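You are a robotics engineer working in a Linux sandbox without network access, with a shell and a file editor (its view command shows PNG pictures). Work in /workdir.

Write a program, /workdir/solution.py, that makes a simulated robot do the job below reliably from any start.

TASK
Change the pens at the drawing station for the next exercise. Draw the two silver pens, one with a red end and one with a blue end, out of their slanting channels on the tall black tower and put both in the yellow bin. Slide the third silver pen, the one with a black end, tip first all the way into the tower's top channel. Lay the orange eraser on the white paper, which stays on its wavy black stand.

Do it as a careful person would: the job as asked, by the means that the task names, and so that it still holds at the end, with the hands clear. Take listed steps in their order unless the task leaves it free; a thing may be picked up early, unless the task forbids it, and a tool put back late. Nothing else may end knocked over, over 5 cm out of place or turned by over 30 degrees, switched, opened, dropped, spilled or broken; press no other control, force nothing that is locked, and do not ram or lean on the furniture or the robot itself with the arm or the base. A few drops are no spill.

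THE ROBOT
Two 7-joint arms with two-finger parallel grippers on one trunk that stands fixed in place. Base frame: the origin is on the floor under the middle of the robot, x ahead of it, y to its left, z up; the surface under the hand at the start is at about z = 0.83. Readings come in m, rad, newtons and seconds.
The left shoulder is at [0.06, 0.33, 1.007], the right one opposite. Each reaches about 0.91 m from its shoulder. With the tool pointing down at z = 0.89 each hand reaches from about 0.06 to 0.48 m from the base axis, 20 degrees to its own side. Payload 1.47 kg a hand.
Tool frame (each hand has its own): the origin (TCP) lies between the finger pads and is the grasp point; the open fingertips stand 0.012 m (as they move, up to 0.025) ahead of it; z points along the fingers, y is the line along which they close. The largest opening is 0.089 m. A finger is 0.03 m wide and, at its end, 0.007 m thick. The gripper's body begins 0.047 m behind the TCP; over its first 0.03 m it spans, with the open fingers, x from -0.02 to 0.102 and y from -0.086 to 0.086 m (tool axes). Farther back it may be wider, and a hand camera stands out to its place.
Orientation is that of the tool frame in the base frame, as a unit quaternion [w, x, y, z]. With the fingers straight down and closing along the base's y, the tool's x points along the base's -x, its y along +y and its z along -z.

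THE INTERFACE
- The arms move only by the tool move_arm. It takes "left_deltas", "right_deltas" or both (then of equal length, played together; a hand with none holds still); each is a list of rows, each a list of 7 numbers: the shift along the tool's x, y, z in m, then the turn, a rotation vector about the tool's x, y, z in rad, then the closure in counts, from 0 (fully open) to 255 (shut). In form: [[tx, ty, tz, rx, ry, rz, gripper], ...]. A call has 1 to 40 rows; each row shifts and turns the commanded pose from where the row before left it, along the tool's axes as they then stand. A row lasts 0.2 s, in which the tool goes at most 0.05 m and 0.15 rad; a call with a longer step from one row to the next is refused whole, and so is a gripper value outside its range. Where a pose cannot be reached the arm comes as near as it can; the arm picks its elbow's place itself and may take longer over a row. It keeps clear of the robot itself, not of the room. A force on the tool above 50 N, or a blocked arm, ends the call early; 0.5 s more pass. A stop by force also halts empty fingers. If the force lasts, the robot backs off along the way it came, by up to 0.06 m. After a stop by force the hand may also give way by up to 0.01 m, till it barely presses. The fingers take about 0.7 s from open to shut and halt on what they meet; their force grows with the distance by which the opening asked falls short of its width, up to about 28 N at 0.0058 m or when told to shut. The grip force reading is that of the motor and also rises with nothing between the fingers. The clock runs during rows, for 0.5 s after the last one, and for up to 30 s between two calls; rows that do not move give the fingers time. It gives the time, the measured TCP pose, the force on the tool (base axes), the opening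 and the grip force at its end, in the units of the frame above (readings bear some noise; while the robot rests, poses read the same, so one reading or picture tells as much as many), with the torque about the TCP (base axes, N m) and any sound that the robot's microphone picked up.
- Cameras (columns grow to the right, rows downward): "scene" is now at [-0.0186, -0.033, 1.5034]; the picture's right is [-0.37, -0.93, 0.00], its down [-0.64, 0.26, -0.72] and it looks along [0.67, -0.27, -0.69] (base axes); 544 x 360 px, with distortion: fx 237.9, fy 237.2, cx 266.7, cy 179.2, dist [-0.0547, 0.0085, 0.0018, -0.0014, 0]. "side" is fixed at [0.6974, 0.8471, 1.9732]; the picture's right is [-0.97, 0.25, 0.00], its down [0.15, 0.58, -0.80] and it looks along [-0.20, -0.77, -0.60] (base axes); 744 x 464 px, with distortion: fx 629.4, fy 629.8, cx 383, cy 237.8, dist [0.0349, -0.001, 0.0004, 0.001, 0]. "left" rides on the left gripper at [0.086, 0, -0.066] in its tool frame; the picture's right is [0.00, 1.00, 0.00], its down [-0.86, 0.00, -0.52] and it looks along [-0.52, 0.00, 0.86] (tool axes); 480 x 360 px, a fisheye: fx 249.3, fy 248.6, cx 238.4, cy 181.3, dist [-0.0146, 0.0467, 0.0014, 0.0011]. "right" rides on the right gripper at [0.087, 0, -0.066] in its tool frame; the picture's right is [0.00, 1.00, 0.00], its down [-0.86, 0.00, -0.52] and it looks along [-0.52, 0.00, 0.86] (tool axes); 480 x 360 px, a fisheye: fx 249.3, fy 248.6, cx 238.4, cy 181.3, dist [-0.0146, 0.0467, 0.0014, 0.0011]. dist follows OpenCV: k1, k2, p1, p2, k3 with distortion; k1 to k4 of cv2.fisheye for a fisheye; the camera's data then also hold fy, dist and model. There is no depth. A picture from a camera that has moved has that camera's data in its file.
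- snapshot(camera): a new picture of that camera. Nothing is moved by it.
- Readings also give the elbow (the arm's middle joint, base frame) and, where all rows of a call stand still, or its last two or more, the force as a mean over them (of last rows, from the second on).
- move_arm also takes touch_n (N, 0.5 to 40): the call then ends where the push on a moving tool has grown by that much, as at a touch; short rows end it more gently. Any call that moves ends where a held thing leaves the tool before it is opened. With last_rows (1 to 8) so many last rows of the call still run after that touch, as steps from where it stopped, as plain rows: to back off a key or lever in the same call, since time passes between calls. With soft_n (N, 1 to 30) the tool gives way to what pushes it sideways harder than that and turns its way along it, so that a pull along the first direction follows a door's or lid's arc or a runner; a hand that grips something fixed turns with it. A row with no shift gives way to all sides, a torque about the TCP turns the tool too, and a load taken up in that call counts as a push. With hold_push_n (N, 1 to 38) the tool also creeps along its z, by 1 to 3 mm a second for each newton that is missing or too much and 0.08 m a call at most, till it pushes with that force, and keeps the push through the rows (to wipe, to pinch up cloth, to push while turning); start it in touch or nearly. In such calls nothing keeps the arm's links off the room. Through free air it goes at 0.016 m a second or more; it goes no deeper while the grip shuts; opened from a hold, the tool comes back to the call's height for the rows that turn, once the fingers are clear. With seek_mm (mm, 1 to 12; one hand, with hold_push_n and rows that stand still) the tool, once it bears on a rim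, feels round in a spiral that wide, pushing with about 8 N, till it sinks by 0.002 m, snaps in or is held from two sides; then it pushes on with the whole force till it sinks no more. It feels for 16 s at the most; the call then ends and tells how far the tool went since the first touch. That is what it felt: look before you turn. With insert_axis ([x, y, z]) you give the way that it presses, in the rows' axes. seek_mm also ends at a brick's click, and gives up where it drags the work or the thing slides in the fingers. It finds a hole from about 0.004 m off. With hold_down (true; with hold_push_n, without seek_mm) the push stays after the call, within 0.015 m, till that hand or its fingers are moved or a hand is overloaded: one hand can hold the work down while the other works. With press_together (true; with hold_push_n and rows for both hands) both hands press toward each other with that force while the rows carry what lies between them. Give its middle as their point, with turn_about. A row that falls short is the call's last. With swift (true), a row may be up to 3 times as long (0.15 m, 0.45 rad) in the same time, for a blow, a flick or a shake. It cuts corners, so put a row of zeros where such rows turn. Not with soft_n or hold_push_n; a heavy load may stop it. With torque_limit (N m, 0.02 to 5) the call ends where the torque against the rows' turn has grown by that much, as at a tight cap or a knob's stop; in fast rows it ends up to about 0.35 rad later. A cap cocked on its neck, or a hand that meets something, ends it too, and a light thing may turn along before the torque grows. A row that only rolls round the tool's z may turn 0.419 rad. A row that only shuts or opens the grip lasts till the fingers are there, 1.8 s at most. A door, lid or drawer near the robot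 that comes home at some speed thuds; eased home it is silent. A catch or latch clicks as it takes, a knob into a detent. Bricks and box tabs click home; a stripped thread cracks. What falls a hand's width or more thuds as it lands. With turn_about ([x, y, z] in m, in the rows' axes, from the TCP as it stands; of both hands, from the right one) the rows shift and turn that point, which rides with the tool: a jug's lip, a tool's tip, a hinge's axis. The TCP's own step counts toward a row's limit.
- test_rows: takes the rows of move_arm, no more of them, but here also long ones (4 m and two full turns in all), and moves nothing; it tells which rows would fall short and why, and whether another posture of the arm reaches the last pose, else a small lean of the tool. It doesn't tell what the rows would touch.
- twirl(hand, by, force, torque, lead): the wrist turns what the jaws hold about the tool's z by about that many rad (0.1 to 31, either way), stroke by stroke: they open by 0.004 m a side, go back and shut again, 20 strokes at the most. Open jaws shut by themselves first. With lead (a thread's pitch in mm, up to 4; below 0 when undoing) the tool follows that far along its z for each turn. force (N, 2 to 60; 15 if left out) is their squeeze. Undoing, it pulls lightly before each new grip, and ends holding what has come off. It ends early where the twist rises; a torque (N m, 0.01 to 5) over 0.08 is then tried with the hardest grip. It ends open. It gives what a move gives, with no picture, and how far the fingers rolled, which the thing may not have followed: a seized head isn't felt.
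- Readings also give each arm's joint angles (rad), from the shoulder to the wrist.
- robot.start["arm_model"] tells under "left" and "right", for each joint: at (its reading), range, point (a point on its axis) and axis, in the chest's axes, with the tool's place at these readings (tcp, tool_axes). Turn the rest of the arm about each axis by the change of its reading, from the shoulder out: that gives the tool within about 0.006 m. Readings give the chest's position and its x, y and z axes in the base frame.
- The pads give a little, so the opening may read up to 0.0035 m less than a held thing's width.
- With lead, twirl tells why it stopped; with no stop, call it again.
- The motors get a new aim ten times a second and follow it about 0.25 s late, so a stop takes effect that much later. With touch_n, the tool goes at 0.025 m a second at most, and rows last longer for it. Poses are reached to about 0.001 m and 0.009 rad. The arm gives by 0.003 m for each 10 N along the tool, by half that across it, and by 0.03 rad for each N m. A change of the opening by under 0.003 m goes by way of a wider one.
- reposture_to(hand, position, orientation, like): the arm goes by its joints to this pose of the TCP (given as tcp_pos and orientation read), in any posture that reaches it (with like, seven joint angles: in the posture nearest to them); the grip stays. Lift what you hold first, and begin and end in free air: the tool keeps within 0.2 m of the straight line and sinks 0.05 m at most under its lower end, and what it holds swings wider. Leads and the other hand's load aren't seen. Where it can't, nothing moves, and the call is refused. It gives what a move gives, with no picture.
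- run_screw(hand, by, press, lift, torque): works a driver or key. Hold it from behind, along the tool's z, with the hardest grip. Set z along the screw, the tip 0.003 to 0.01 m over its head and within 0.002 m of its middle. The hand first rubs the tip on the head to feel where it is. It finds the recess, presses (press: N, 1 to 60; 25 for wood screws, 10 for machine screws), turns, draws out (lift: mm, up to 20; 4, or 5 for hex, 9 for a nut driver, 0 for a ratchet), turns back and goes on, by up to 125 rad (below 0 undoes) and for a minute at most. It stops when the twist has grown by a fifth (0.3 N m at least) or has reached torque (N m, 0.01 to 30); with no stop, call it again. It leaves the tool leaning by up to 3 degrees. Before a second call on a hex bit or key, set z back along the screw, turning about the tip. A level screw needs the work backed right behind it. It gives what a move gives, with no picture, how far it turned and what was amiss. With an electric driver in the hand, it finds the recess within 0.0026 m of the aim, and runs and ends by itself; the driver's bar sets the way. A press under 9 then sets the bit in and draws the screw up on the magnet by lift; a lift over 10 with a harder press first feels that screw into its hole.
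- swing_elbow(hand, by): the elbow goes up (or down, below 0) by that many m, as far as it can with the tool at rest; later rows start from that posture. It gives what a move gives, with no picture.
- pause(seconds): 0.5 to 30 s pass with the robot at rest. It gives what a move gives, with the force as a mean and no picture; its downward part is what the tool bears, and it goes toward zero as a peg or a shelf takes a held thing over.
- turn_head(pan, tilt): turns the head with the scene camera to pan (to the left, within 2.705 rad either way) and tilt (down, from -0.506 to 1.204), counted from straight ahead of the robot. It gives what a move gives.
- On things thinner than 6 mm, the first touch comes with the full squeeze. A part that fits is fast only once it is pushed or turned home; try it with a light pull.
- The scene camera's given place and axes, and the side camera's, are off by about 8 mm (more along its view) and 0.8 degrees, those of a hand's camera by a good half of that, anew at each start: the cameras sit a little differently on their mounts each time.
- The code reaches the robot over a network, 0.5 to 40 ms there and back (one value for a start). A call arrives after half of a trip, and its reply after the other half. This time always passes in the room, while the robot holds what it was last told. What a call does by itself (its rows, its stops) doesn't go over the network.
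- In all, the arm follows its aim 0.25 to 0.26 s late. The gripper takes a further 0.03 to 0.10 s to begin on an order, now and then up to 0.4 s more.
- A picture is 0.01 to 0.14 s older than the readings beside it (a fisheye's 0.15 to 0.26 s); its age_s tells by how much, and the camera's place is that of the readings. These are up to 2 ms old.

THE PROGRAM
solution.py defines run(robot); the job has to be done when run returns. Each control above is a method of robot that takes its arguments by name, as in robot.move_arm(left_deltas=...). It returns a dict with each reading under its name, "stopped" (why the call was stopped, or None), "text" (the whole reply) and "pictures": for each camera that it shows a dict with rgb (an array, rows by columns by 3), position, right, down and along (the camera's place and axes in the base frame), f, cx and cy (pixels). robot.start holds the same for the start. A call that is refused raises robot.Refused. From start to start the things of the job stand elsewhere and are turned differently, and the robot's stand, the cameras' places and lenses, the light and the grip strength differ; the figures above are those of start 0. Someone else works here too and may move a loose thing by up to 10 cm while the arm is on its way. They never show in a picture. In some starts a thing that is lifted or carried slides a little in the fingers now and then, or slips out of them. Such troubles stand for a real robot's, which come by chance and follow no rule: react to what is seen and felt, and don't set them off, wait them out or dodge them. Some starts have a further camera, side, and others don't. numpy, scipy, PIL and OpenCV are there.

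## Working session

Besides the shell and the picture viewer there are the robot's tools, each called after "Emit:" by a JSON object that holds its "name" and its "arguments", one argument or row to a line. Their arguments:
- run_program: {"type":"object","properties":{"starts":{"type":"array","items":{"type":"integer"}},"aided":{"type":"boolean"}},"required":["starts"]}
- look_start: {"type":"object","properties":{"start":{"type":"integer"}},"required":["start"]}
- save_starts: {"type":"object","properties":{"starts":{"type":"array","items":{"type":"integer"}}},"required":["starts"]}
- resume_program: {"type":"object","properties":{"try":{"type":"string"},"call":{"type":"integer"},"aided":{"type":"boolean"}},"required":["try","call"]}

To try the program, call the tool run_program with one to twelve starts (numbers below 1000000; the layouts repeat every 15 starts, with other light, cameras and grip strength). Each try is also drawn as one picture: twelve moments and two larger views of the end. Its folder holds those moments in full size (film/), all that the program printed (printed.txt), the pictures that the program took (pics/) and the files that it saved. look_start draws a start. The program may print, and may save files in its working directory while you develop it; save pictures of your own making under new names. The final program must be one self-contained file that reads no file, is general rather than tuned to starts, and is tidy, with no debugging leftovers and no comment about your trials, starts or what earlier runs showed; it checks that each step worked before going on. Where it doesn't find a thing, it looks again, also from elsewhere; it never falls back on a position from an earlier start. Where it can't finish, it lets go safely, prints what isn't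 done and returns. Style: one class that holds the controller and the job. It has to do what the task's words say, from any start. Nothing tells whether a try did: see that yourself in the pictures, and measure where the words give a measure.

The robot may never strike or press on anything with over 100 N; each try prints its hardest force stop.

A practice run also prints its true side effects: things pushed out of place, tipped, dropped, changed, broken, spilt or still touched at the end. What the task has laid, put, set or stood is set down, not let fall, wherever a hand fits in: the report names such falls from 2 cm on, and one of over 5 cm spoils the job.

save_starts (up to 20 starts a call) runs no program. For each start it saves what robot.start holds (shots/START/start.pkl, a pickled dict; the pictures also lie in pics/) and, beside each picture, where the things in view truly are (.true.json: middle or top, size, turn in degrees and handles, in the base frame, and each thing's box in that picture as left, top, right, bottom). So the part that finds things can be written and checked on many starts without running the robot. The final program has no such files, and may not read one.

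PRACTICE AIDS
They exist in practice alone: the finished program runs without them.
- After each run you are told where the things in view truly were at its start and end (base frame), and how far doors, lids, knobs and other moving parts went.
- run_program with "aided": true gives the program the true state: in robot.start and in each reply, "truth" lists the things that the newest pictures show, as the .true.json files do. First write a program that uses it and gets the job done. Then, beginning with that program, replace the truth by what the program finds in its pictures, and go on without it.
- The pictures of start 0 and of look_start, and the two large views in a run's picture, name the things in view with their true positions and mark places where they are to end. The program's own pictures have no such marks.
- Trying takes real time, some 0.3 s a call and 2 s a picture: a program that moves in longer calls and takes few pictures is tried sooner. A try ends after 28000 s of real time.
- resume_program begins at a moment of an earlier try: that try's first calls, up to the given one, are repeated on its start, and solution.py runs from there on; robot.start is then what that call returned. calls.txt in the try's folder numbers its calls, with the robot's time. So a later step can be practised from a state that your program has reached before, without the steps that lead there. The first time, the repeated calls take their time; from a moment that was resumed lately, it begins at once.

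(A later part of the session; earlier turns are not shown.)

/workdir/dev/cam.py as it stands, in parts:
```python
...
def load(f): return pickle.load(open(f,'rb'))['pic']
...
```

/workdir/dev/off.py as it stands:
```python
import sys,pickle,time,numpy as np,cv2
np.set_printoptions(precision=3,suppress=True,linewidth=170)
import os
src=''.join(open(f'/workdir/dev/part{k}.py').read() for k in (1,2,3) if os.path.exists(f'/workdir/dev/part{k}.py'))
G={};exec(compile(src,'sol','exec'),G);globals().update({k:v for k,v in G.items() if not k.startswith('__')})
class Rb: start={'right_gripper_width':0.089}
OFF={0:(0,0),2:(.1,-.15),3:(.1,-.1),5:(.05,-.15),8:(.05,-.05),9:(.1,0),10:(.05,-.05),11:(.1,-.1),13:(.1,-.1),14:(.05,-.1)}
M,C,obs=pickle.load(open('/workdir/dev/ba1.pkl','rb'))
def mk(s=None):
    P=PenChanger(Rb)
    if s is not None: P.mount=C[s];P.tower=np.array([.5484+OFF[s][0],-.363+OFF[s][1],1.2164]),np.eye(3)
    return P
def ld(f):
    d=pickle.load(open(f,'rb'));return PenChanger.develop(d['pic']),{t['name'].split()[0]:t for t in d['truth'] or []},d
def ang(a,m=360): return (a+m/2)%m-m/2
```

Emit:
{"name": "run_program", "arguments": {
  "starts": [133,138,139,140,141,142,143,144,145,146,147,148]
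}}

```text
start 133: the program ran to its end; ended at 283 s after 179 calls; force stops 0; side effects: none; picture: runs/030_start133/film.png
truly, at the start (base frame, m): red plotting pen middle [0.725, -0.465, 1.187], turned -29.0 degrees; parts bin middle [0.466, -0.46, 0.892], turned -60.0 degrees; blue plotting pen middle [0.727, -0.462, 1.129], turned 35.0 degrees; black plotting pen middle [0.45, -0.212, 0.839], turned 90.0 degrees; top pen channel top [0.791, -0.463, 1.162], turned 0.0 degrees; eraser middle [0.359, -0.175, 0.836], turned 14.0 degrees; white paper middle [0.713, -0.11, 0.969]; aluminium cube middle [0.489, 0.289, 0.85], turned 89.0 degrees; aluminium cube middle [0.489, 0.247, 0.85], turned 91.0 degrees; aluminium cube middle [0.489, 0.205, 0.85], turned 90.0 degrees; aluminium cube middle [0.531, 0.289, 0.85], turned 89.0 degrees; aluminium cube middle [0.531, 0.247, 0.85], turned 91.0 degrees; aluminium cube middle [0.531, 0.205, 0.85], turned 89.0 degrees
truly, at the end (base frame, m): red plotting pen middle [0.467, -0.433, 0.843], turned -64.0 degrees; parts bin middle [0.466, -0.46, 0.892], turned -60.0 degrees; blue plotting pen middle [0.486, -0.472, 0.843], turned -63.0 degrees; black plotting pen middle [0.727, -0.463, 1.186], turned 98.0 degrees; top pen channel top [0.791, -0.463, 1.162], turned 0.0 degrees; eraser middle [0.695, -0.119, 0.969], turned 18.0 degrees; white paper middle [0.713, -0.109, 0.969]; reference pin middle [0.764, -0.265, 1.459], slid to 0.0 (shut 0.0, open 0.035); aluminium cube middle [0.489, 0.289, 0.85], turned 89.0 degrees; aluminium cube middle [0.489, 0.247, 0.85], turned 91.0 degrees; aluminium cube middle [0.489, 0.205, 0.85], turned 90.0 degrees; aluminium cube middle [0.531, 0.289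, 0.85], turned 89.0 degrees; aluminium cube middle [0.531, 0.247, 0.85], turned 91.0 degrees; aluminium cube middle [0.531, 0.205, 0.85], turned 89.0 degrees
truly, parts that move: reference pin slides from 0 (shut) to 35 (open) mm: 0 at the start, 0 to 0 on the way, 0 at the end
Setback: the fingers did not get the black pen as planned
The job is done.

start 138: the program ran to its end; ended at 217 s after 129 calls; force stops 0; side effects: none; picture: runs/030_start138/film.png
truly, at the start (base frame, m): red plotting pen middle [0.725, -0.465, 1.187], turned -29.0 degrees; parts bin middle [0.53, -0.462, 0.892], turned -16.0 degrees; blue plotting pen middle [0.727, -0.462, 1.129], turned 35.0 degrees; black plotting pen middle [0.45, -0.212, 0.839], turned 90.0 degrees; top pen channel top [0.791, -0.463, 1.162], turned 0.0 degrees; eraser middle [0.434, -0.072, 0.836], turned -174.0 degrees; white paper middle [0.713, -0.11, 0.969]; aluminium cube middle [0.489, 0.289, 0.85], turned 89.0 degrees; aluminium cube middle [0.489, 0.247, 0.85], turned 91.0 degrees; aluminium cube middle [0.489, 0.205, 0.85], turned 90.0 degrees; aluminium cube middle [0.531, 0.289, 0.85], turned 89.0 degrees; aluminium cube middle [0.531, 0.247, 0.85], turned 91.0 degrees; aluminium cube middle [0.531, 0.205, 0.85], turned 89.0 degrees
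truly, at the end (base frame, m): red plotting pen middle [0.51, -0.443, 0.843], turned -16.0 degrees; parts bin middle [0.531, -0.463, 0.892], turned -16.0 degrees; blue plotting pen middle [0.551, -0.455, 0.843], turned -14.0 degrees; black plotting pen middle [0.727, -0.463, 1.187], turned 97.0 degrees; top pen channel top [0.791, -0.463, 1.162], turned 0.0 degrees; eraser middle [0.676, -0.129, 0.97], turned -163.0 degrees; white paper middle [0.713, -0.109, 0.968]; reference pin middle [0.764, -0.265, 1.459], slid to 0.0 (shut 0.0, open 0.035); aluminium cube middle [0.489, 0.289, 0.85], turned 89.0 degrees; aluminium cube middle [0.489, 0.247, 0.85], turned 91.0 degrees; aluminium cube middle [0.489, 0.205, 0.85], turned 90.0 degrees; aluminium cube middle [0.531, 0.289, 0.85], turned 89.0 degrees; aluminium cube middle [0.531, 0.247, 0.85], turned 91.0 degrees; aluminium cube middle [0.531, 0.205, 0.85], turned 89.0 degrees
truly, parts that move: reference pin slides from 0 (shut) to 35 (open) mm: 0 at the start, 0 to 0 on the way, 0 at the end
The job is done.

start 139: the program ran to its end; ended at 243 s after 139 calls; force stops 0; side effects: none; picture: runs/030_start139/film.png
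truly, at the start (base frame, m): red plotting pen middle [0.675, -0.465, 1.187], turned -29.0 degrees; parts bin middle [0.416, -0.498, 0.892], turned 104.0 degrees; blue plotting pen middle [0.677, -0.462, 1.129], turned 35.0 degrees; black plotting pen middle [0.4, -0.212, 0.839], turned 90.0 degrees; top pen channel top [0.741, -0.463, 1.162], turned 0.0 degrees; eraser middle [0.317, -0.104, 0.836], turned 115.0 degrees; white paper middle [0.663, -0.11, 0.969]; aluminium cube middle [0.439, 0.289, 0.85], turned 89.0 degrees; aluminium cube middle [0.439, 0.247, 0.85], turned 91.0 degrees; aluminium cube middle [0.481, 0.289, 0.85], turned 89.0 degrees; aluminium cube middle [0.439, 0.205, 0.85], turned 90.0 degrees; aluminium cube middle [0.481, 0.247, 0.85], turned 91.0 degrees; aluminium cube middle [0.481, 0.205, 0.85], turned 89.0 degrees; aluminium cube middle [0.523, 0.289, 0.85], turned 91.0 degrees; silver cube tray middle [0.481, 0.247, 0.835], turned 90.0 degrees; aluminium cube middle [0.523, 0.247, 0.85], turned 90.0 degrees
truly, at the end (base frame, m): red plotting pen middle [0.401, -0.522, 0.843], turned 103.0 degrees; parts bin middle [0.416, -0.498, 0.892], turned 104.0 degrees; blue plotting pen middle [0.396, -0.479, 0.843], turned 105.0 degrees; black plotting pen middle [0.677, -0.462, 1.187], turned 96.0 degrees; top pen channel top [0.741, -0.463, 1.162], turned 0.0 degrees; eraser middle [0.643, -0.122, 0.97], turned 19.0 degrees; white paper middle [0.662, -0.108, 0.968]; reference pin middle [0.714, -0.265, 1.459], slid to 0.0 (shut 0.0, open 0.035); aluminium cube middle [0.439, 0.289, 0.85], turned 89.0 degrees; aluminium cube middle [0.439, 0.247, 0.85], turned 91.0 degrees; aluminium cube middle [0.481, 0.289, 0.85], turned 89.0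 degrees; aluminium cube middle [0.439, 0.205, 0.85], turned 90.0 degrees; aluminium cube middle [0.481, 0.247, 0.85], turned 91.0 degrees; aluminium cube middle [0.481, 0.205, 0.85], turned 89.0 degrees; aluminium cube middle [0.523, 0.289, 0.85], turned 91.0 degrees; silver cube tray middle [0.481, 0.247, 0.835], turned 90.0 degrees
truly, parts that move: reference pin slides from 0 (shut) to 35 (open) mm: 0 at the start, 0 to 0 on the way, 0 at the end
The job is done.

start 140: the program ran to its end; ended at 272 s after 149 calls; force stops 0; side effects: none; picture: runs/030_start140/film.png
truly, at the start (base frame, m): red plotting pen middle [0.675, -0.515, 1.187], turned -29.0 degrees; parts bin middle [0.489, -0.614, 0.892], turned 88.0 degrees; blue plotting pen middle [0.677, -0.512, 1.129], turned 35.0 degrees; black plotting pen middle [0.4, -0.262, 0.839], turned 90.0 degrees; top pen channel top [0.741, -0.514, 1.162], turned 0.0 degrees; eraser middle [0.451, -0.343, 0.836], turned 121.0 degrees; white paper middle [0.663, -0.16, 0.969]; aluminium cube middle [0.439, 0.239, 0.85], turned 89.0 degrees; aluminium cube middle [0.439, 0.197, 0.85], turned 91.0 degrees; aluminium cube middle [0.481, 0.239, 0.85], turned 89.0 degrees; aluminium cube middle [0.481, 0.197, 0.85], turned 91.0 degrees; aluminium cube middle [0.439, 0.155, 0.85], turned 90.0 degrees; aluminium cube middle [0.523, 0.239, 0.85], turned 91.0 degrees; silver cube tray middle [0.481, 0.197, 0.835], turned 90.0 degrees; aluminium cube middle [0.481, 0.155, 0.85], turned 89.0 degrees; aluminium cube middle [0.523, 0.197, 0.85], turned 90.0 degrees
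truly, at the end (base frame, m): red plotting pen middle [0.478, -0.638, 0.843], turned 85.0 degrees; parts bin middle [0.489, -0.614, 0.892], turned 88.0 degrees; blue plotting pen middle [0.478, -0.599, 0.843], turned 88.0 degrees; black plotting pen middle [0.677, -0.512, 1.187], turned 96.0 degrees; top pen channel top [0.741, -0.514, 1.162], turned 0.0 degrees; eraser middle [0.65, -0.179, 0.971], turned -15.0 degrees; white paper middle [0.664, -0.159, 0.969]; reference pin middle [0.714, -0.315, 1.459], slid to 0.0 (shut 0.0, open 0.035); aluminium cube middle [0.439, 0.239, 0.85], turned 89.0 degrees; aluminium cube middle [0.439, 0.197, 0.85], turned 91.0 degrees; aluminium cube middle [0.481, 0.239, 0.85], turned 89.0 degrees; aluminium cube middle [0.481, 0.197, 0.85], turned 91.0 degrees; aluminium cube middle [0.439, 0.155, 0.85], turned 90.0 degrees; aluminium cube middle [0.523, 0.239, 0.85], turned 91.0 degrees; silver cube tray middle [0.481, 0.197, 0.835], turned 90.0 degrees; aluminium cube middle [0.481, 0.155, 0.85], turned 89.0 degrees
truly, parts that move: reference pin slides from 0 (shut) to 35 (open) mm: 0 at the start, 0 to 0 on the way, 0 at the end
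The job is done.

start 141: the program ran to its end; ended at 270 s after 155 calls; force stops 0; side effects: none; picture: runs/030_start141/film.png
truly, at the start (base frame, m): red plotting pen middle [0.725, -0.465, 1.187], turned -29.0 degrees; parts bin middle [0.447, -0.514, 0.892], turned 98.0 degrees; blue plotting pen middle [0.727, -0.462, 1.129], turned 35.0 degrees; black plotting pen middle [0.45, -0.212, 0.839], turned 90.0 degrees; top pen channel top [0.791, -0.463, 1.162], turned 0.0 degrees; eraser middle [0.385, -0.088, 0.836], turned 41.0 degrees; white paper middle [0.713, -0.11, 0.969]; aluminium cube middle [0.489, 0.289, 0.85], turned 89.0 degrees; aluminium cube middle [0.489, 0.247, 0.85], turned 91.0 degrees; aluminium cube middle [0.489, 0.205, 0.85], turned 90.0 degrees; aluminium cube middle [0.531, 0.289, 0.85], turned 89.0 degrees; aluminium cube middle [0.531, 0.247, 0.85], turned 91.0 degrees; aluminium cube middle [0.531, 0.205, 0.85], turned 89.0 degrees
truly, at the end (base frame, m): red plotting pen middle [0.438, -0.54, 0.843], turned 97.0 degrees; parts bin middle [0.447, -0.514, 0.892], turned 98.0 degrees; blue plotting pen middle [0.431, -0.499, 0.843], turned 99.0 degrees; black plotting pen middle [0.728, -0.463, 1.186], turned 106.0 degrees; top pen channel top [0.791, -0.463, 1.162], turned 0.0 degrees; eraser middle [0.696, -0.123, 0.97], turned 18.0 degrees; white paper middle [0.713, -0.109, 0.968]; reference pin middle [0.764, -0.265, 1.459], slid to 0.0 (shut 0.0, open 0.035); aluminium cube middle [0.489, 0.289, 0.85], turned 89.0 degrees; aluminium cube middle [0.489, 0.247, 0.85], turned 91.0 degrees; aluminium cube middle [0.489, 0.205, 0.85], turned 90.0 degrees; aluminium cube middle [0.531,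 0.289, 0.85], turned 89.0 degrees; aluminium cube middle [0.531, 0.247, 0.85], turned 91.0 degrees; aluminium cube middle [0.531, 0.205, 0.85], turned 89.0 degrees
truly, parts that move: reference pin slides from 0 (shut) to 35 (open) mm: 0 at the start, 0 to 0 on the way, 0 at the end
Setback: the fingers did not get the black pen as planned
The job is done.

start 142: the program ran to its end; ended at 306 s after 182 calls; force stops 0; side effects: none; picture: runs/030_start142/film.png
truly, at the start (base frame, m): red plotting pen middle [0.725, -0.465, 1.187], turned -29.0 degrees; parts bin middle [0.422, -0.564, 0.892], turned 100.0 degrees; blue plotting pen middle [0.727, -0.462, 1.129], turned 35.0 degrees; black plotting pen middle [0.45, -0.212, 0.839], turned 90.0 degrees; top pen channel top [0.791, -0.463, 1.162], turned 0.0 degrees; eraser middle [0.371, -0.301, 0.836], turned -41.0 degrees; white paper middle [0.713, -0.11, 0.969]; aluminium cube middle [0.489, 0.289, 0.85], turned 89.0 degrees; aluminium cube middle [0.489, 0.247, 0.85], turned 91.0 degrees; aluminium cube middle [0.489, 0.205, 0.85], turned 90.0 degrees; aluminium cube middle [0.531, 0.289, 0.85], turned 89.0 degrees; aluminium cube middle [0.531, 0.247, 0.85], turned 91.0 degrees; aluminium cube middle [0.531, 0.205, 0.85], turned 89.0 degrees
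truly, at the end (base frame, m): red plotting pen middle [0.411, -0.589, 0.843], turned 99.0 degrees; parts bin middle [0.422, -0.564, 0.892], turned 100.0 degrees; blue plotting pen middle [0.405, -0.547, 0.843], turned 102.0 degrees; black plotting pen middle [0.727, -0.465, 1.187], turned -33.0 degrees; top pen channel top [0.791, -0.463, 1.162], turned 0.0 degrees; eraser middle [0.695, -0.118, 0.97], turned 48.0 degrees; white paper middle [0.713, -0.11, 0.969]; reference pin middle [0.764, -0.265, 1.459], slid to 0.0 (shut 0.0, open 0.035); aluminium cube middle [0.489, 0.289, 0.85], turned 89.0 degrees; aluminium cube middle [0.489, 0.247, 0.85], turned 91.0 degrees; aluminium cube middle [0.489, 0.205, 0.85], turned 90.0 degrees; aluminium cube middle [0.531, 0.289, 0.85], turned 89.0 degrees; aluminium cube middle [0.531, 0.247, 0.85], turned 91.0 degrees; aluminium cube middle [0.531, 0.205, 0.85], turned 89.0 degrees
truly, parts that move: reference pin slides from 0 (shut) to 35 (open) mm: 0 at the start, 0 to 0 on the way, 0 at the end
Setback: the fingers did not get the black pen as planned
Setback: the black pen slipped out of the fingers
The job is done.

start 143: the program ran to its end; ended at 259 s after 158 calls; force stops 0; side effects: none; picture: runs/030_start143/film.png
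truly, at the start (base frame, m): red plotting pen middle [0.675, -0.415, 1.187], turned -29.0 degrees; parts bin middle [0.432, -0.412, 0.892], turned 72.0 degrees; blue plotting pen middle [0.677, -0.412, 1.129], turned 35.0 degrees; black plotting pen middle [0.4, -0.162, 0.839], turned 90.0 degrees; top pen channel top [0.741, -0.413, 1.162], turned 0.0 degrees; eraser middle [0.482, -0.009, 0.836], turned -54.0 degrees; white paper middle [0.663, -0.06, 0.969]; aluminium cube middle [0.439, 0.339, 0.85], turned 89.0 degrees; aluminium cube middle [0.439, 0.297, 0.85], turned 91.0 degrees; aluminium cube middle [0.439, 0.255, 0.85], turned 90.0 degrees; aluminium cube middle [0.481, 0.339, 0.85], turned 89.0 degrees; aluminium cube middle [0.481, 0.297, 0.85], turned 91.0 degrees; aluminium cube middle [0.481, 0.255, 0.85], turned 89.0 degrees; silver cube tray middle [0.481, 0.297, 0.835], turned 90.0 degrees; aluminium cube middle [0.523, 0.339, 0.85], turned 91.0 degrees; aluminium cube middle [0.523, 0.297, 0.85], turned 90.0 degrees
truly, at the end (base frame, m): red plotting pen middle [0.412, -0.431, 0.843], turned 71.0 degrees; parts bin middle [0.432, -0.412, 0.892], turned 72.0 degrees; blue plotting pen middle [0.427, -0.389, 0.843], turned 70.0 degrees; black plotting pen middle [0.677, -0.412, 1.186], turned 97.0 degrees; top pen channel top [0.741, -0.413, 1.162], turned 0.0 degrees; eraser middle [0.641, -0.078, 0.97], turned -158.0 degrees; white paper middle [0.662, -0.058, 0.968]; reference pin middle [0.714, -0.215, 1.459], slid to 0.0 (shut 0.0, open 0.035); aluminium cube middle [0.439, 0.339, 0.85], turned 89.0 degrees; aluminium cube middle [0.439, 0.297, 0.85], turned 91.0 degrees; aluminium cube middle [0.439, 0.255, 0.85], turned 90.0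 degrees; aluminium cube middle [0.481, 0.339, 0.85], turned 89.0 degrees; aluminium cube middle [0.481, 0.297, 0.85], turned 91.0 degrees; aluminium cube middle [0.481, 0.255, 0.85], turned 89.0 degrees; silver cube tray middle [0.481, 0.297, 0.835], turned 90.0 degrees; aluminium cube middle [0.523, 0.339, 0.85], turned 91.0 degrees
truly, parts that move: reference pin slides from 0 (shut) to 35 (open) mm: 0 at the start, 0 to 0 on the way, 0 at the end
Setback: the fingers did not get the eraser as planned
The job is done.

start 144: the program ran to its end; ended at 272 s after 174 calls; force stops 0; side effects: none; picture: runs/030_start144/film.png
truly, at the start (base frame, m): red plotting pen middle [0.725, -0.365, 1.187], turned -29.0 degrees; parts bin middle [0.502, -0.361, 0.892], turned -161.0 degrees; blue plotting pen middle [0.727, -0.362, 1.129], turned 35.0 degrees; black plotting pen middle [0.45, -0.112, 0.839], turned 90.0 degrees; top pen channel top [0.791, -0.363, 1.162], turned 0.0 degrees; eraser middle [0.374, -0.001, 0.836], turned -50.0 degrees; white paper middle [0.713, -0.01, 0.969]; aluminium cube middle [0.489, 0.347, 0.85], turned 91.0 degrees; aluminium cube middle [0.489, 0.305, 0.85], turned 90.0 degrees; aluminium cube middle [0.489, 0.389, 0.85], turned 89.0 degrees; aluminium cube middle [0.531, 0.347, 0.85], turned 91.0 degrees; aluminium cube middle [0.531, 0.305, 0.85], turned 89.0 degrees; aluminium cube middle [0.531, 0.389, 0.85], turned 89.0 degrees; silver cube tray middle [0.531, 0.347, 0.835], turned 90.0 degrees
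truly, at the end (base frame, m): red plotting pen middle [0.555, -0.373, 0.843], turned 33.0 degrees; parts bin middle [0.503, -0.362, 0.892], turned -162.0 degrees; blue plotting pen middle [0.487, -0.381, 0.843], turned -161.0 degrees; black plotting pen middle [0.727, -0.366, 1.186], turned 75.0 degrees; top pen channel top [0.791, -0.363, 1.162], turned 0.0 degrees; eraser middle [0.675, -0.035, 0.971], turned -156.0 degrees; white paper middle [0.712, -0.01, 0.969]; reference pin middle [0.764, -0.165, 1.459], slid to 0.0 (shut 0.0, open 0.035); aluminium cube middle [0.489, 0.347, 0.85], turned 91.0 degrees; aluminium cube middle [0.489, 0.305, 0.85], turned 90.0 degrees; aluminium cube middle [0.489, 0.389, 0.85], turned 89.0 degrees; aluminium cube middle [0.531, 0.347, 0.85], turned 91.0 degrees; aluminium cube middle [0.531, 0.305, 0.85], turned 89.0 degrees; aluminium cube middle [0.531, 0.389, 0.85], turned 89.0 degrees; silver cube tray middle [0.531, 0.347, 0.835], turned 90.0 degrees
truly, parts that move: reference pin slides from 0 (shut) to 35 (open) mm: 0 at the start, 0 to 0 on the way, 0 at the end
Setback: the red pen slipped out of the fingers
Setback: the eraser slipped out of the fingers
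The job is done.

start 145: the program ran to its end; ended at 262 s after 164 calls; force stops 0; side effects: none; picture: runs/030_start145/film.png
truly, at the start (base frame, m): red plotting pen middle [0.675, -0.415, 1.187], turned -29.0 degrees; parts bin middle [0.48, -0.477, 0.892], turned -1.0 degrees; blue plotting pen middle [0.677, -0.412, 1.129], turned 35.0 degrees; black plotting pen middle [0.4, -0.162, 0.839], turned 90.0 degrees; top pen channel top [0.741, -0.413, 1.162], turned 0.0 degrees; eraser middle [0.354, -0.301, 0.836], turned -159.0 degrees; white paper middle [0.663, -0.06, 0.969]; aluminium cube middle [0.439, 0.339, 0.85], turned 89.0 degrees; aluminium cube middle [0.439, 0.297, 0.85], turned 91.0 degrees; aluminium cube middle [0.439, 0.255, 0.85], turned 90.0 degrees; aluminium cube middle [0.481, 0.339, 0.85], turned 89.0 degrees; aluminium cube middle [0.481, 0.297, 0.85], turned 91.0 degrees; aluminium cube middle [0.481, 0.255, 0.85], turned 89.0 degrees; silver cube tray middle [0.481, 0.297, 0.835], turned 90.0 degrees; aluminium cube middle [0.523, 0.339, 0.85], turned 91.0 degrees; aluminium cube middle [0.523, 0.297, 0.85], turned 90.0 degrees
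truly, at the end (base frame, m): red plotting pen middle [0.454, -0.461, 0.843], turned 1.0 degrees; parts bin middle [0.48, -0.477, 0.892], turned -1.0 degrees; blue plotting pen middle [0.499, -0.462, 0.843], turned 2.0 degrees; black plotting pen middle [0.678, -0.415, 1.186], turned 94.0 degrees; top pen channel top [0.741, -0.413, 1.162], turned 0.0 degrees; eraser middle [0.623, -0.081, 0.97], turned -157.0 degrees; white paper middle [0.658, -0.056, 0.968]; reference pin middle [0.714, -0.215, 1.459], slid to 0.0 (shut 0.0, open 0.035); aluminium cube middle [0.439, 0.339, 0.85], turned 89.0 degrees; aluminium cube middle [0.439, 0.297, 0.85], turned 91.0 degrees; aluminium cube middle [0.439, 0.255, 0.85], turned 90.0 degrees; aluminium cube middle [0.481, 0.339, 0.85], turned 89.0 degrees; aluminium cube middle [0.481, 0.297, 0.85], turned 91.0 degrees; aluminium cube middle [0.481, 0.255, 0.85], turned 89.0 degrees; silver cube tray middle [0.481, 0.297, 0.835], turned 90.0 degrees; aluminium cube middle [0.523, 0.339, 0.85], turned 91.0 degrees
truly, parts that move: reference pin slides from 0 (shut) to 35 (open) mm: 0 at the start, 0 to 0 on the way, 0 at the end
Setback: the fingers did not get the eraser as planned
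The job is done.

start 146: the program ran to its end; ended at 255 s after 156 calls; force stops 0; side effects: none; picture: runs/030_start146/film.png
truly, at the start (base frame, m): red plotting pen middle [0.725, -0.465, 1.187], turned -29.0 degrees; parts bin middle [0.38, -0.484, 0.892], turned 6.0 degrees; blue plotting pen middle [0.727, -0.462, 1.129], turned 35.0 degrees; black plotting pen middle [0.45, -0.212, 0.839], turned 90.0 degrees; top pen channel top [0.791, -0.463, 1.162], turned 0.0 degrees; eraser middle [0.353, -0.269, 0.836], turned -47.0 degrees; white paper middle [0.713, -0.11, 0.969]; aluminium cube middle [0.489, 0.289, 0.85], turned 89.0 degrees; aluminium cube middle [0.489, 0.247, 0.85], turned 91.0 degrees; aluminium cube middle [0.531, 0.289, 0.85], turned 89.0 degrees; aluminium cube middle [0.531, 0.247, 0.85], turned 91.0 degrees; aluminium cube middle [0.489, 0.205, 0.85], turned 90.0 degrees; aluminium cube middle [0.573, 0.289, 0.85], turned 91.0 degrees; aluminium cube middle [0.531, 0.205, 0.85], turned 89.0 degrees; aluminium cube middle [0.573, 0.247, 0.85], turned 90.0 degrees; silver cube tray middle [0.531, 0.247, 0.835], turned 90.0 degrees
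truly, at the end (base frame, m): red plotting pen middle [0.392, -0.455, 0.843], turned -105.0 degrees; parts bin middle [0.38, -0.483, 0.892], turned 6.0 degrees; blue plotting pen middle [0.418, -0.463, 0.843], turned -11.0 degrees; black plotting pen middle [0.728, -0.462, 1.186], turned -104.0 degrees; top pen channel top [0.791, -0.463, 1.162], turned 0.0 degrees; eraser middle [0.692, -0.118, 0.97], turned 47.0 degrees; white paper middle [0.712, -0.11, 0.969]; reference pin middle [0.764, -0.265, 1.459], slid to 0.0 (shut 0.0, open 0.035); aluminium cube middle [0.489, 0.289, 0.85], turned 89.0 degrees; aluminium cube middle [0.489, 0.247, 0.85], turned 91.0 degrees; aluminium cube middle [0.531, 0.289, 0.85], turned 89.0 degrees; aluminium cube middle [0.531, 0.247, 0.85], turned 91.0 degrees; aluminium cube middle [0.489, 0.205, 0.85], turned 90.0 degrees; aluminium cube middle [0.573, 0.289, 0.85], turned 91.0 degrees; aluminium cube middle [0.531, 0.205, 0.85], turned 89.0 degrees; aluminium cube middle [0.573, 0.247, 0.85], turned 90.0 degrees
truly, parts that move: reference pin slides from 0 (shut) to 35 (open) mm: 0 at the start, 0 to 0 on the way, 0 at the end
Setback: the red pen slipped out of the fingers
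Setback: the black pen slipped out of the fingers
The job is done.

start 147: the program ran to its end; ended at 438 s after 275 calls; force stops 0; side effects: none; picture: runs/030_start147/film.png
truly, at the start (base frame, m): red plotting pen middle [0.725, -0.515, 1.187], turned -29.0 degrees; parts bin middle [0.516, -0.507, 0.892], turned 179.0 degrees; blue plotting pen middle [0.727, -0.512, 1.129], turned 35.0 degrees; black plotting pen middle [0.45, -0.262, 0.839], turned 90.0 degrees; top pen channel top [0.791, -0.513, 1.162], turned 0.0 degrees; eraser middle [0.354, -0.25, 0.836], turned 111.0 degrees; white paper middle [0.713, -0.16, 0.969]; aluminium cube middle [0.489, 0.239, 0.85], turned 89.0 degrees; aluminium cube middle [0.531, 0.239, 0.85], turned 89.0 degrees; aluminium cube middle [0.489, 0.197, 0.85], turned 91.0 degrees; aluminium cube middle [0.531, 0.197, 0.85], turned 91.0 degrees; aluminium cube middle [0.573, 0.239, 0.85], turned 91.0 degrees; aluminium cube middle [0.489, 0.155, 0.85], turned 90.0 degrees; aluminium cube middle [0.573, 0.197, 0.85], turned 90.0 degrees; silver cube tray middle [0.531, 0.197, 0.835], turned 90.0 degrees; aluminium cube middle [0.531, 0.155, 0.85], turned 89.0 degrees
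truly, at the end (base frame, m): red plotting pen middle [0.539, -0.521, 0.843], turned -179.0 degrees; parts bin middle [0.516, -0.507, 0.892], turned 179.0 degrees; blue plotting pen middle [0.492, -0.522, 0.843], turned -180.0 degrees; black plotting pen middle [0.728, -0.514, 1.186], turned -119.0 degrees; top pen channel top [0.791, -0.513, 1.162], turned 0.0 degrees; eraser middle [0.674, -0.181, 0.971], turned -137.0 degrees; white paper middle [0.713, -0.16, 0.969]; reference pin middle [0.764, -0.315, 1.459], slid to 0.0 (shut 0.0, open 0.035); aluminium cube middle [0.489, 0.239, 0.85], turned 89.0 degrees; aluminium cube middle [0.531, 0.239, 0.85], turned 89.0 degrees; aluminium cube middle [0.489, 0.197, 0.85], turned 91.0 degrees; aluminium cube middle [0.531, 0.197, 0.85], turned 91.0 degrees; aluminium cube middle [0.573, 0.239, 0.85], turned 91.0 degrees; aluminium cube middle [0.489, 0.155, 0.85], turned 90.0 degrees; aluminium cube middle [0.573, 0.197, 0.85], turned 90.0 degrees; silver cube tray middle [0.531, 0.197, 0.835], turned 90.0 degrees
truly, parts that move: reference pin slides from 0 (shut) to 35 (open) mm: 0 at the start, 0 to 0 on the way, 0 at the end
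Setback: the black pen slipped out of the fingers
Setback: the black pen slipped out of the fingers
Setback: the black pen slipped out of the fingers
Setback: the black pen slipped out of the fingers
Setback: the black pen slipped out of the fingers
The job is done.

start 148: the program ran to its end; ended at 214 s after 131 calls; force stops 0; side effects: none; picture: runs/030_start148/film.png
truly, at the start (base frame, m): red plotting pen middle [0.725, -0.465, 1.187], turned -29.0 degrees; parts bin middle [0.466, -0.46, 0.892], turned -60.0 degrees; blue plotting pen middle [0.727, -0.462, 1.129], turned 35.0 degrees; black plotting pen middle [0.45, -0.212, 0.839], turned 90.0 degrees; top pen channel top [0.791, -0.463, 1.162], turned 0.0 degrees; eraser middle [0.359, -0.175, 0.836], turned 14.0 degrees; white paper middle [0.713, -0.11, 0.969]; aluminium cube middle [0.489, 0.289, 0.85], turned 89.0 degrees; aluminium cube middle [0.489, 0.247, 0.85], turned 91.0 degrees; aluminium cube middle [0.489, 0.205, 0.85], turned 90.0 degrees; aluminium cube middle [0.531, 0.289, 0.85], turned 89.0 degrees; aluminium cube middle [0.531, 0.247, 0.85], turned 91.0 degrees; aluminium cube middle [0.531, 0.205, 0.85], turned 89.0 degrees
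truly, at the end (base frame, m): red plotting pen middle [0.469, -0.431, 0.843], turned -62.0 degrees; parts bin middle [0.466, -0.46, 0.892], turned -60.0 degrees; blue plotting pen middle [0.488, -0.472, 0.843], turned -62.0 degrees; black plotting pen middle [0.728, -0.462, 1.186], turned 87.0 degrees; top pen channel top [0.791, -0.463, 1.162], turned 0.0 degrees; eraser middle [0.7, -0.119, 0.969], turned 17.0 degrees; white paper middle [0.714, -0.109, 0.969]; reference pin middle [0.764, -0.265, 1.459], slid to 0.0 (shut 0.0, open 0.035); aluminium cube middle [0.489, 0.289, 0.85], turned 89.0 degrees; aluminium cube middle [0.489, 0.247, 0.85], turned 91.0 degrees; aluminium cube middle [0.489, 0.205, 0.85], turned 90.0 degrees; aluminium cube middle [0.531, 0.289, 0.85], turned 89.0 degrees; aluminium cube middle [0.531, 0.247, 0.85], turned 91.0 degrees; aluminium cube middle [0.531, 0.205, 0.85], turned 89.0 degrees
truly, parts that move: reference pin slides from 0 (shut) to 35 (open) mm: 0 at the start, 0 to 0 on the way, 0 at the end
The job is done.
```

View /workdir/runs/030_start146/film.png

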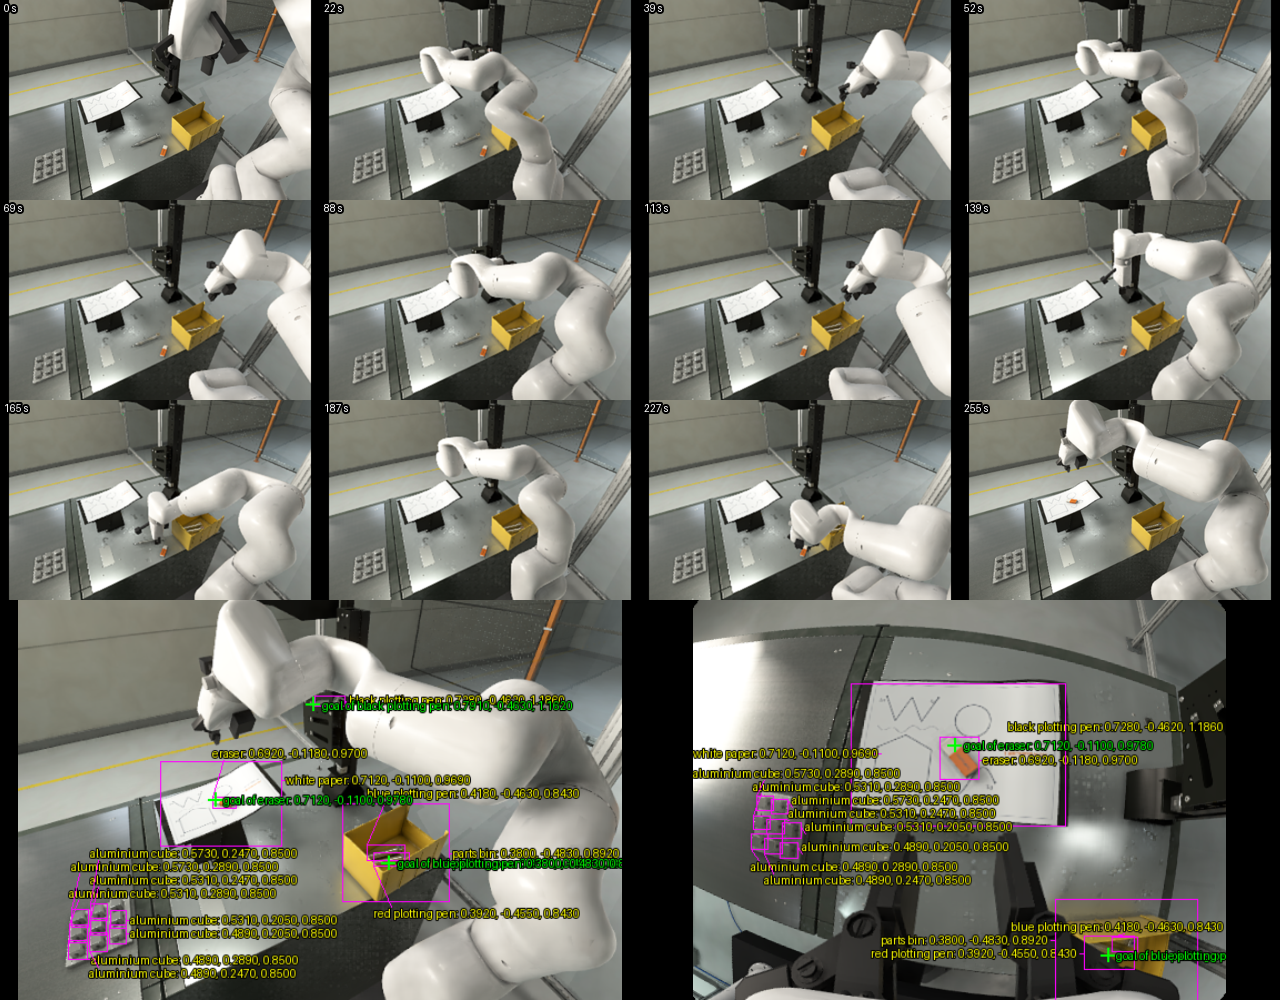

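View /workdir/runs/030_start147/film.png

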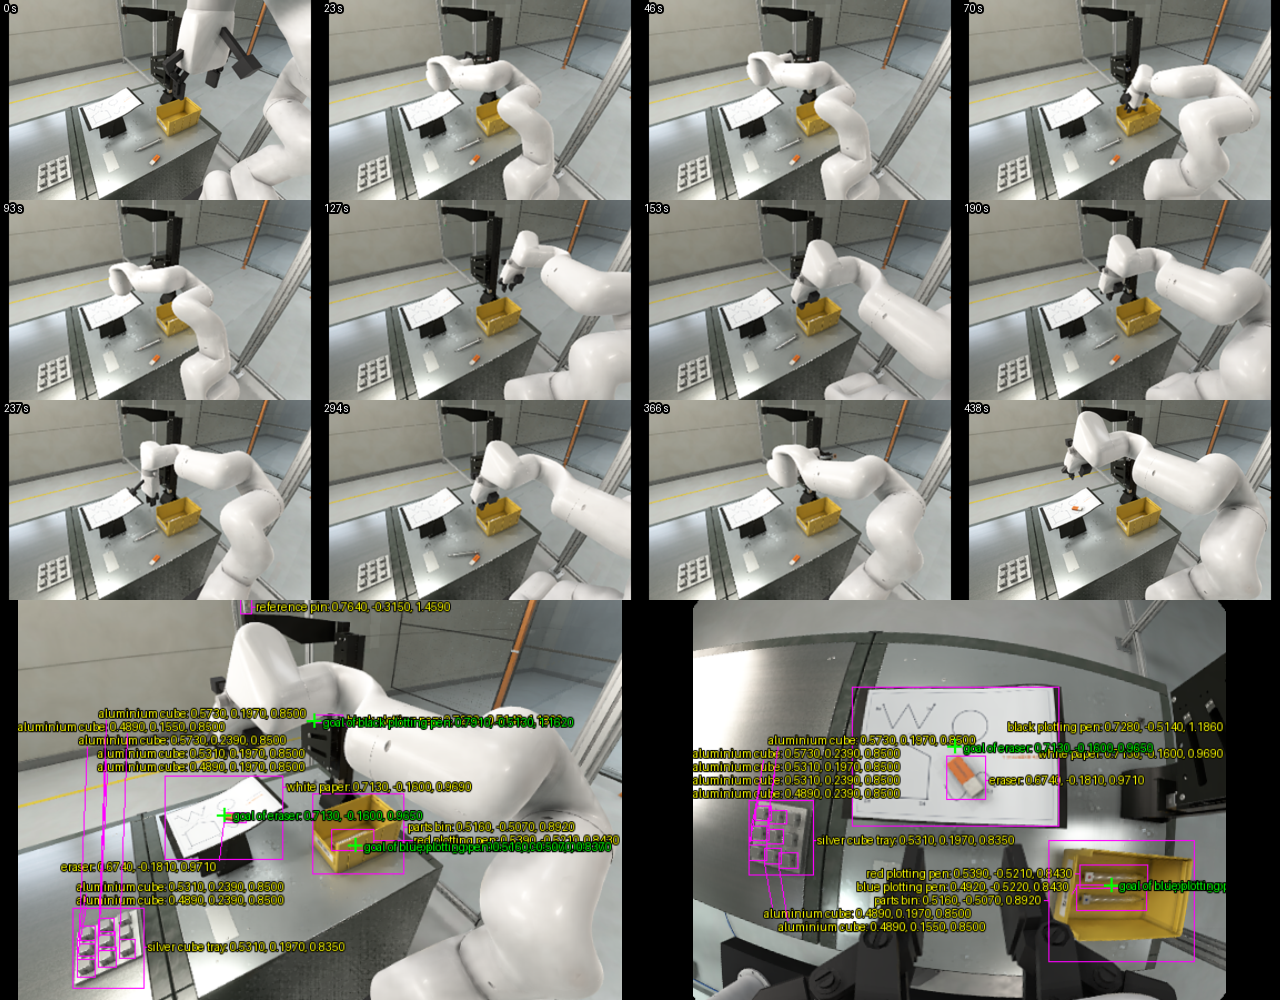

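```bash
cd /workdir/runs; ls 030_start146 030_start146/pics | head -80; sed -n 1,5p 030_start141/calls.txt; cat ../dev/mont.py ../dev/un.py
```

```text
030_start146:
calls.txt
film
film.png
pics
printed.txt
solution.py

030_start146/pics:
000_left.json
000_left.png
000_right.json
000_right.png
000_scene.json
000_scene.png
000_side.json
000_side.png
006_right.json
006_right.png
010_right.json
010_right.png
013_right.json
013_right.png
018_right.json
018_right.png
022_right.json
022_right.png
027_right.json
027_right.png
032_right.json
032_right.png
052_right.json
052_right.png
056_right.json
056_right.png
072_right.json
072_right.png
085_right.json
085_right.png
091_right.json
091_right.png
098_right.json
098_right.png
105_right.json
105_right.png
109_right.json
109_right.png
113_right.json
113_right.png
119_right.json
119_right.png
125_right.json
125_right.png
132_right.json
132_right.png
155_right.json
155_right.png
159_right.json
159_right.png
165_right.json
165_right.png
186_right.json
186_right.png
1 5.2 s move_arm
2 7.9 s move_arm
3 9.1 s swing_elbow
4 10.1 s pause
5 10.1 s snapshot
import sys,pickle,numpy as np,cv2
# usage: mont.py out scale gamma cols files...
out,sc,gam,cols=sys.argv[1],float(sys.argv[2]),float(sys.argv[3]),int(sys.argv[4])
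ims=[]
for f in sys.argv[5:]:
    crop=None
    if ':' in f: f,c=f.split(':');crop=[int(v) for v in c.split(',')]
    im=pickle.load(open(f,'rb'))['pic']['rgb'] if f.endswith('pkl') else cv2.imread(f)[...,::-1]
    if crop: im=im[crop[1]:crop[3],crop[0]:crop[2]]
    im=(255*(im/255.)**gam).astype(np.uint8)
    im=cv2.resize(im,None,fx=sc,fy=sc,interpolation=cv2.INTER_CUBIC)
    im=np.ascontiguousarray(im);cv2.putText(im,f.split('/')[-1][:-4],(3,12),0,0.45,(255,255,0),1);ims.append(im)
h=max(i.shape[0] for i in ims);w=max(i.shape[1] for i in ims)
M=np.zeros((h*((len(ims)+cols-1)//cols),w*cols,3),np.uint8)
for k,i in enumerate(ims): M[k//cols*h:k//cols*h+i.shape[0],k%cols*w:k%cols*w+i.shape[1]]=i
cv2.imwrite(out,M[...,::-1])
from off import *
import json,glob
from PIL import Image
def view(f):
    j=json.load(open(f[:-4]+'.json')); j['rgb']=np.array(Image.open(f).convert('RGB')); return PenChanger.develop(j)
if __name__=='__main__':
    P=mk(); P.table=0.83
    name=sys.argv[2]
    for f in sorted(glob.glob(f'/workdir/runs/{sys.argv[1]}/pics/*right.png'))[5:]:
        v=view(f); c=np.array([float(sys.argv[3]),float(sys.argv[4]),0])
        pl=P.level_plane(name,c)
        r=P.spot_eraser(v,pl[0],0.2) if name=='eraser' else P.spot_pen(v,name,pl,0.22)
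        if r: print(f[-13:-10],v['position'],r[0],round(P.bearing(r[1][:,0])))
```

```bash
cd /workdir/runs/030_start147; python3 - <<'E'
import glob,json
for f in sorted(glob.glob('pics/*right.json')):
    j=json.load(open(f)); print(f[5:8],[round(x,3) for x in j['position']],end=' | ')
E
echo; awk '{printf "%s:%s:%s ",$1,$2,substr($4,1,4)}' calls.txt | cut -c1-6000; ls film
```

```text
000 [0.098, -0.262, 1.418] | 006 [0.352, -0.296, 1.408] | 011 [0.523, -0.484, 1.306] | 014 [0.567, -0.408, 1.283] | 020 [0.696, -0.367, 1.171] | 024 [0.555, -0.199, 1.347] | 028 [0.468, -0.544, 1.228] | 031 [0.512, -0.507, 1.229] | 049 [0.513, -0.536, 1.131] | 062 [0.512, -0.51, 1.228] | 066 [0.511, -0.508, 1.23] | 080 [0.514, -0.526, 1.143] | 092 [0.513, -0.508, 1.229] | 098 [0.45, -0.215, 1.032] | 104 [0.449, -0.218, 0.92] | 112 [0.461, -0.31, 1.228] | 115 [0.53, -0.299, 1.229] | 120 [0.392, -0.321, 1.228] | 126 [0.462, -0.218, 1.029] | 131 [0.462, -0.22, 0.921] | 138 [0.474, -0.306, 1.23] | 142 [0.543, -0.296, 1.228] | 146 [0.405, -0.318, 1.231] | 152 [0.468, -0.216, 1.031] | 158 [0.467, -0.218, 0.922] | 165 [0.531, -0.335, 1.229] | 169 [0.602, -0.329, 1.229] | 173 [0.462, -0.342, 1.23] | 179 [0.514, -0.237, 1.03] | 184 [0.515, -0.239, 0.923] | 191 [0.523, -0.323, 1.23] | 194 [0.594, -0.32, 1.228] | 199 [0.453, -0.326, 1.231] | 204 [0.522, -0.238, 1.032] | 210 [0.524, -0.238, 0.921] | 216 [0.524, -0.337, 1.228] | 219 [0.589, -0.364, 1.23] | 224 [0.46, -0.311, 1.226] | 229 [0.453, -0.116, 1.03] | 248 [0.464, -0.265, 1.228] | 251 [0.526, -0.3, 1.229] | 255 [0.402, -0.229, 1.23] | 261 [0.484, -0.224, 1.03] | 266 [0.485, -0.226, 0.922] | 273 [0.572, -0.432, 1.246] | 289 [0.685, -0.379, 1.201] | 292 [0.587, -0.178, 1.348] | 297 [0.377, -0.306, 1.046] | 317 [0.588, -0.182, 1.349] | 
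1:5.2:move 2:8.0:move 3:9.1:swin 4:10.1:paus 5:10.2:snap 6:12.2:move 7:13.3:swin 8:14.4:paus 9:14.4:snap 10:16.2:move 11:17.2:paus 12:17.3:snap 13:22.9:move 14:23.8:swin 15:24.8:paus 16:24.9:snap 17:29.0:move 18:30.1:paus 19:30.1:snap 20:34.0:move 21:35.0:paus 22:35.1:snap 23:37.0:move 24:38.1:paus 25:38.1:snap 26:40.1:move 27:44.1:move 28:45.8:move 29:46.7:swin 30:49.6:move 31:50.3:move 32:51.5:move 33:52.7:move 34:55.8:move 35:58.3:move 36:64.3:move 37:65.4:paus 38:65.4:snap 39:68.0:move 40:69.7:move 41:75.0:move 42:75.8:move 43:76.7:move 44:78.1:move 45:80.2:move 46:83.6:move 47:84.6:paus 48:84.7:snap 49:86.4:move 50:87.4:paus 51:87.5:snap 52:89.5:move 53:93.4:move 54:94.2:swin 55:97.2:move 56:98.0:move 57:99.1:move 58:100.3:move 59:103.4:move 60:108.7:move 61:109.7:paus 62:109.8:snap 63:111.2:move 64:113.0:move 65:118.4:move 66:119.1:move 67:120.1:move 68:121.4:move 69:123.6:move 70:126.8:move 71:127.8:paus 72:127.9:snap 73:130.9:move 74:134.5:move 75:136.2:move 76:137.3:paus 77:137.3:snap 78:140.0:move 79:142.9:move 80:143.9:move 81:144.9:paus 82:144.9:snap 83:146.0:move 84:147.2:move 85:149.2:move 86:152.6:move 87:153.4:swin 88:154.5:paus 89:154.5:snap 90:156.6:move 91:157.6:paus 92:157.7:snap 93:159.4:move 94:160.2:swin 95:161.2:paus 96:161.3:snap 97:164.0:move 98:167.5:move 99:169.3:move 100:170.3:paus 101:170.4:snap 102:173.5:move 103:176.5:move 104:177.6:move 105:178.7:paus 106:178.7:snap 107:179.7:move 108:180.8:move 109:183.0:move 110:186.6:move 111:187.6:paus 112:187.6:snap 113:190.0:move 114:191.0:paus 115:191.0:snap 116:192.9:move 117:193.7:swin 118:194.7:paus 119:194.8:snap 120:197.4:move 121:201.0:move 122:202.7:move 123:203.8:paus 124:203.8:snap 125:206.7:move 126:209.6:move 127:210.7:move 128:211.8:paus 129:211.8:snap 130:212.8:move 131:214.3:move 132:216.3:move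 133:217.2:move 134:220.8:move 135:221.8:paus 136:221.9:snap 137:224.3:move 138:225.4:paus 139:225.4:snap 140:227.8:move 141:228.7:swin 142:229.7:paus 143:229.7:snap 144:232.3:move 145:236.7:move 146:238.4:move 147:239.4:paus 148:239.5:snap 149:242.7:move 150:245.7:move 151:246.6:move 152:247.7:paus 153:247.7:snap 154:248.7:move 155:249.7:move 156:251.6:move 157:255.2:move 158:256.2:paus 159:256.2:snap 160:258.2:move 161:259.3:paus 162:259.3:snap 163:261.1:move 164:261.9:swin 165:262.9:paus 166:263.0:snap 167:265.1:move 168:268.5:move 169:270.2:move 170:271.3:paus 171:271.3:snap 172:274.0:move 173:276.9:move 174:277.9:move 175:278.9:paus 176:278.9:snap 177:280.0:move 178:282.3:move 179:283.4:move 180:286.8:move 181:287.9:paus 182:287.9:snap 183:290.2:move 184:291.2:paus 185:291.3:snap 186:293.7:move 187:294.5:swin 188:295.5:paus 189:295.6:snap 190:299.1:move 191:301.9:move 192:303.6:move 193:304.6:paus 194:304.7:snap 195:307.9:move 196:310.9:move 197:311.8:move 198:312.7:move 199:314.5:move 200:316.5:move 201:318.6:move 202:319.3:move 203:321.1:move 204:326.3:move 205:327.1:move 206:328.0:move 207:329.4:move 208:331.5:move 209:334.1:move 210:335.1:paus 211:335.2:snap 212:337.3:move 213:338.3:paus 214:338.4:snap 215:340.1:move 216:340.9:swin 217:342.0:paus 218:342.0:snap 219:343.9:move 220:346.4:move 221:348.2:move 222:349.2:paus 223:349.2:snap 224:352.4:move 225:355.4:move 226:356.3:move 227:357.4:paus 228:357.4:snap 229:358.4:move 230:359.9:move 231:361.9:move 232:366.0:move 233:367.0:paus 234:367.1:snap 235:368.5:move 236:369.3:move 237:370.0:move 238:375.3:move 239:376.3:move 240:377.4:move 241:378.6:move 242:380.7:move 243:383.2:move 244:388.8:move 245:389.9:move 246:391.0:move 247:391.9:move 248:393.0:paus 249:393.0:snap 250:396.9:move 251:397.9:paus 252:398.0:snap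 253:399.7:move 254:402.9:move 255:404.6:move 256:405.6:paus 257:405.7:snap 258:408.1:move 259:411.1:move 260:412.2:move 261:413.2:move 262:415.6:move 263:417.5:move 264:421.4:move 265:422.3:swin 266:423.0:move 267:423.8:move 268:429.0:move 269:429.8:move 270:430.7:move 271:432.1:move 272:433.4:move 273:436.6:move 274:437.6:paus 275:437.6:snap 
00_0s.png
01_23s.png
02_46s.png
03_70s.png
04_93s.png
05_127s.png
06_153s.png
07_190s.png
08_237s.png
09_294s.png
10_366s.png
11_438s.png
```

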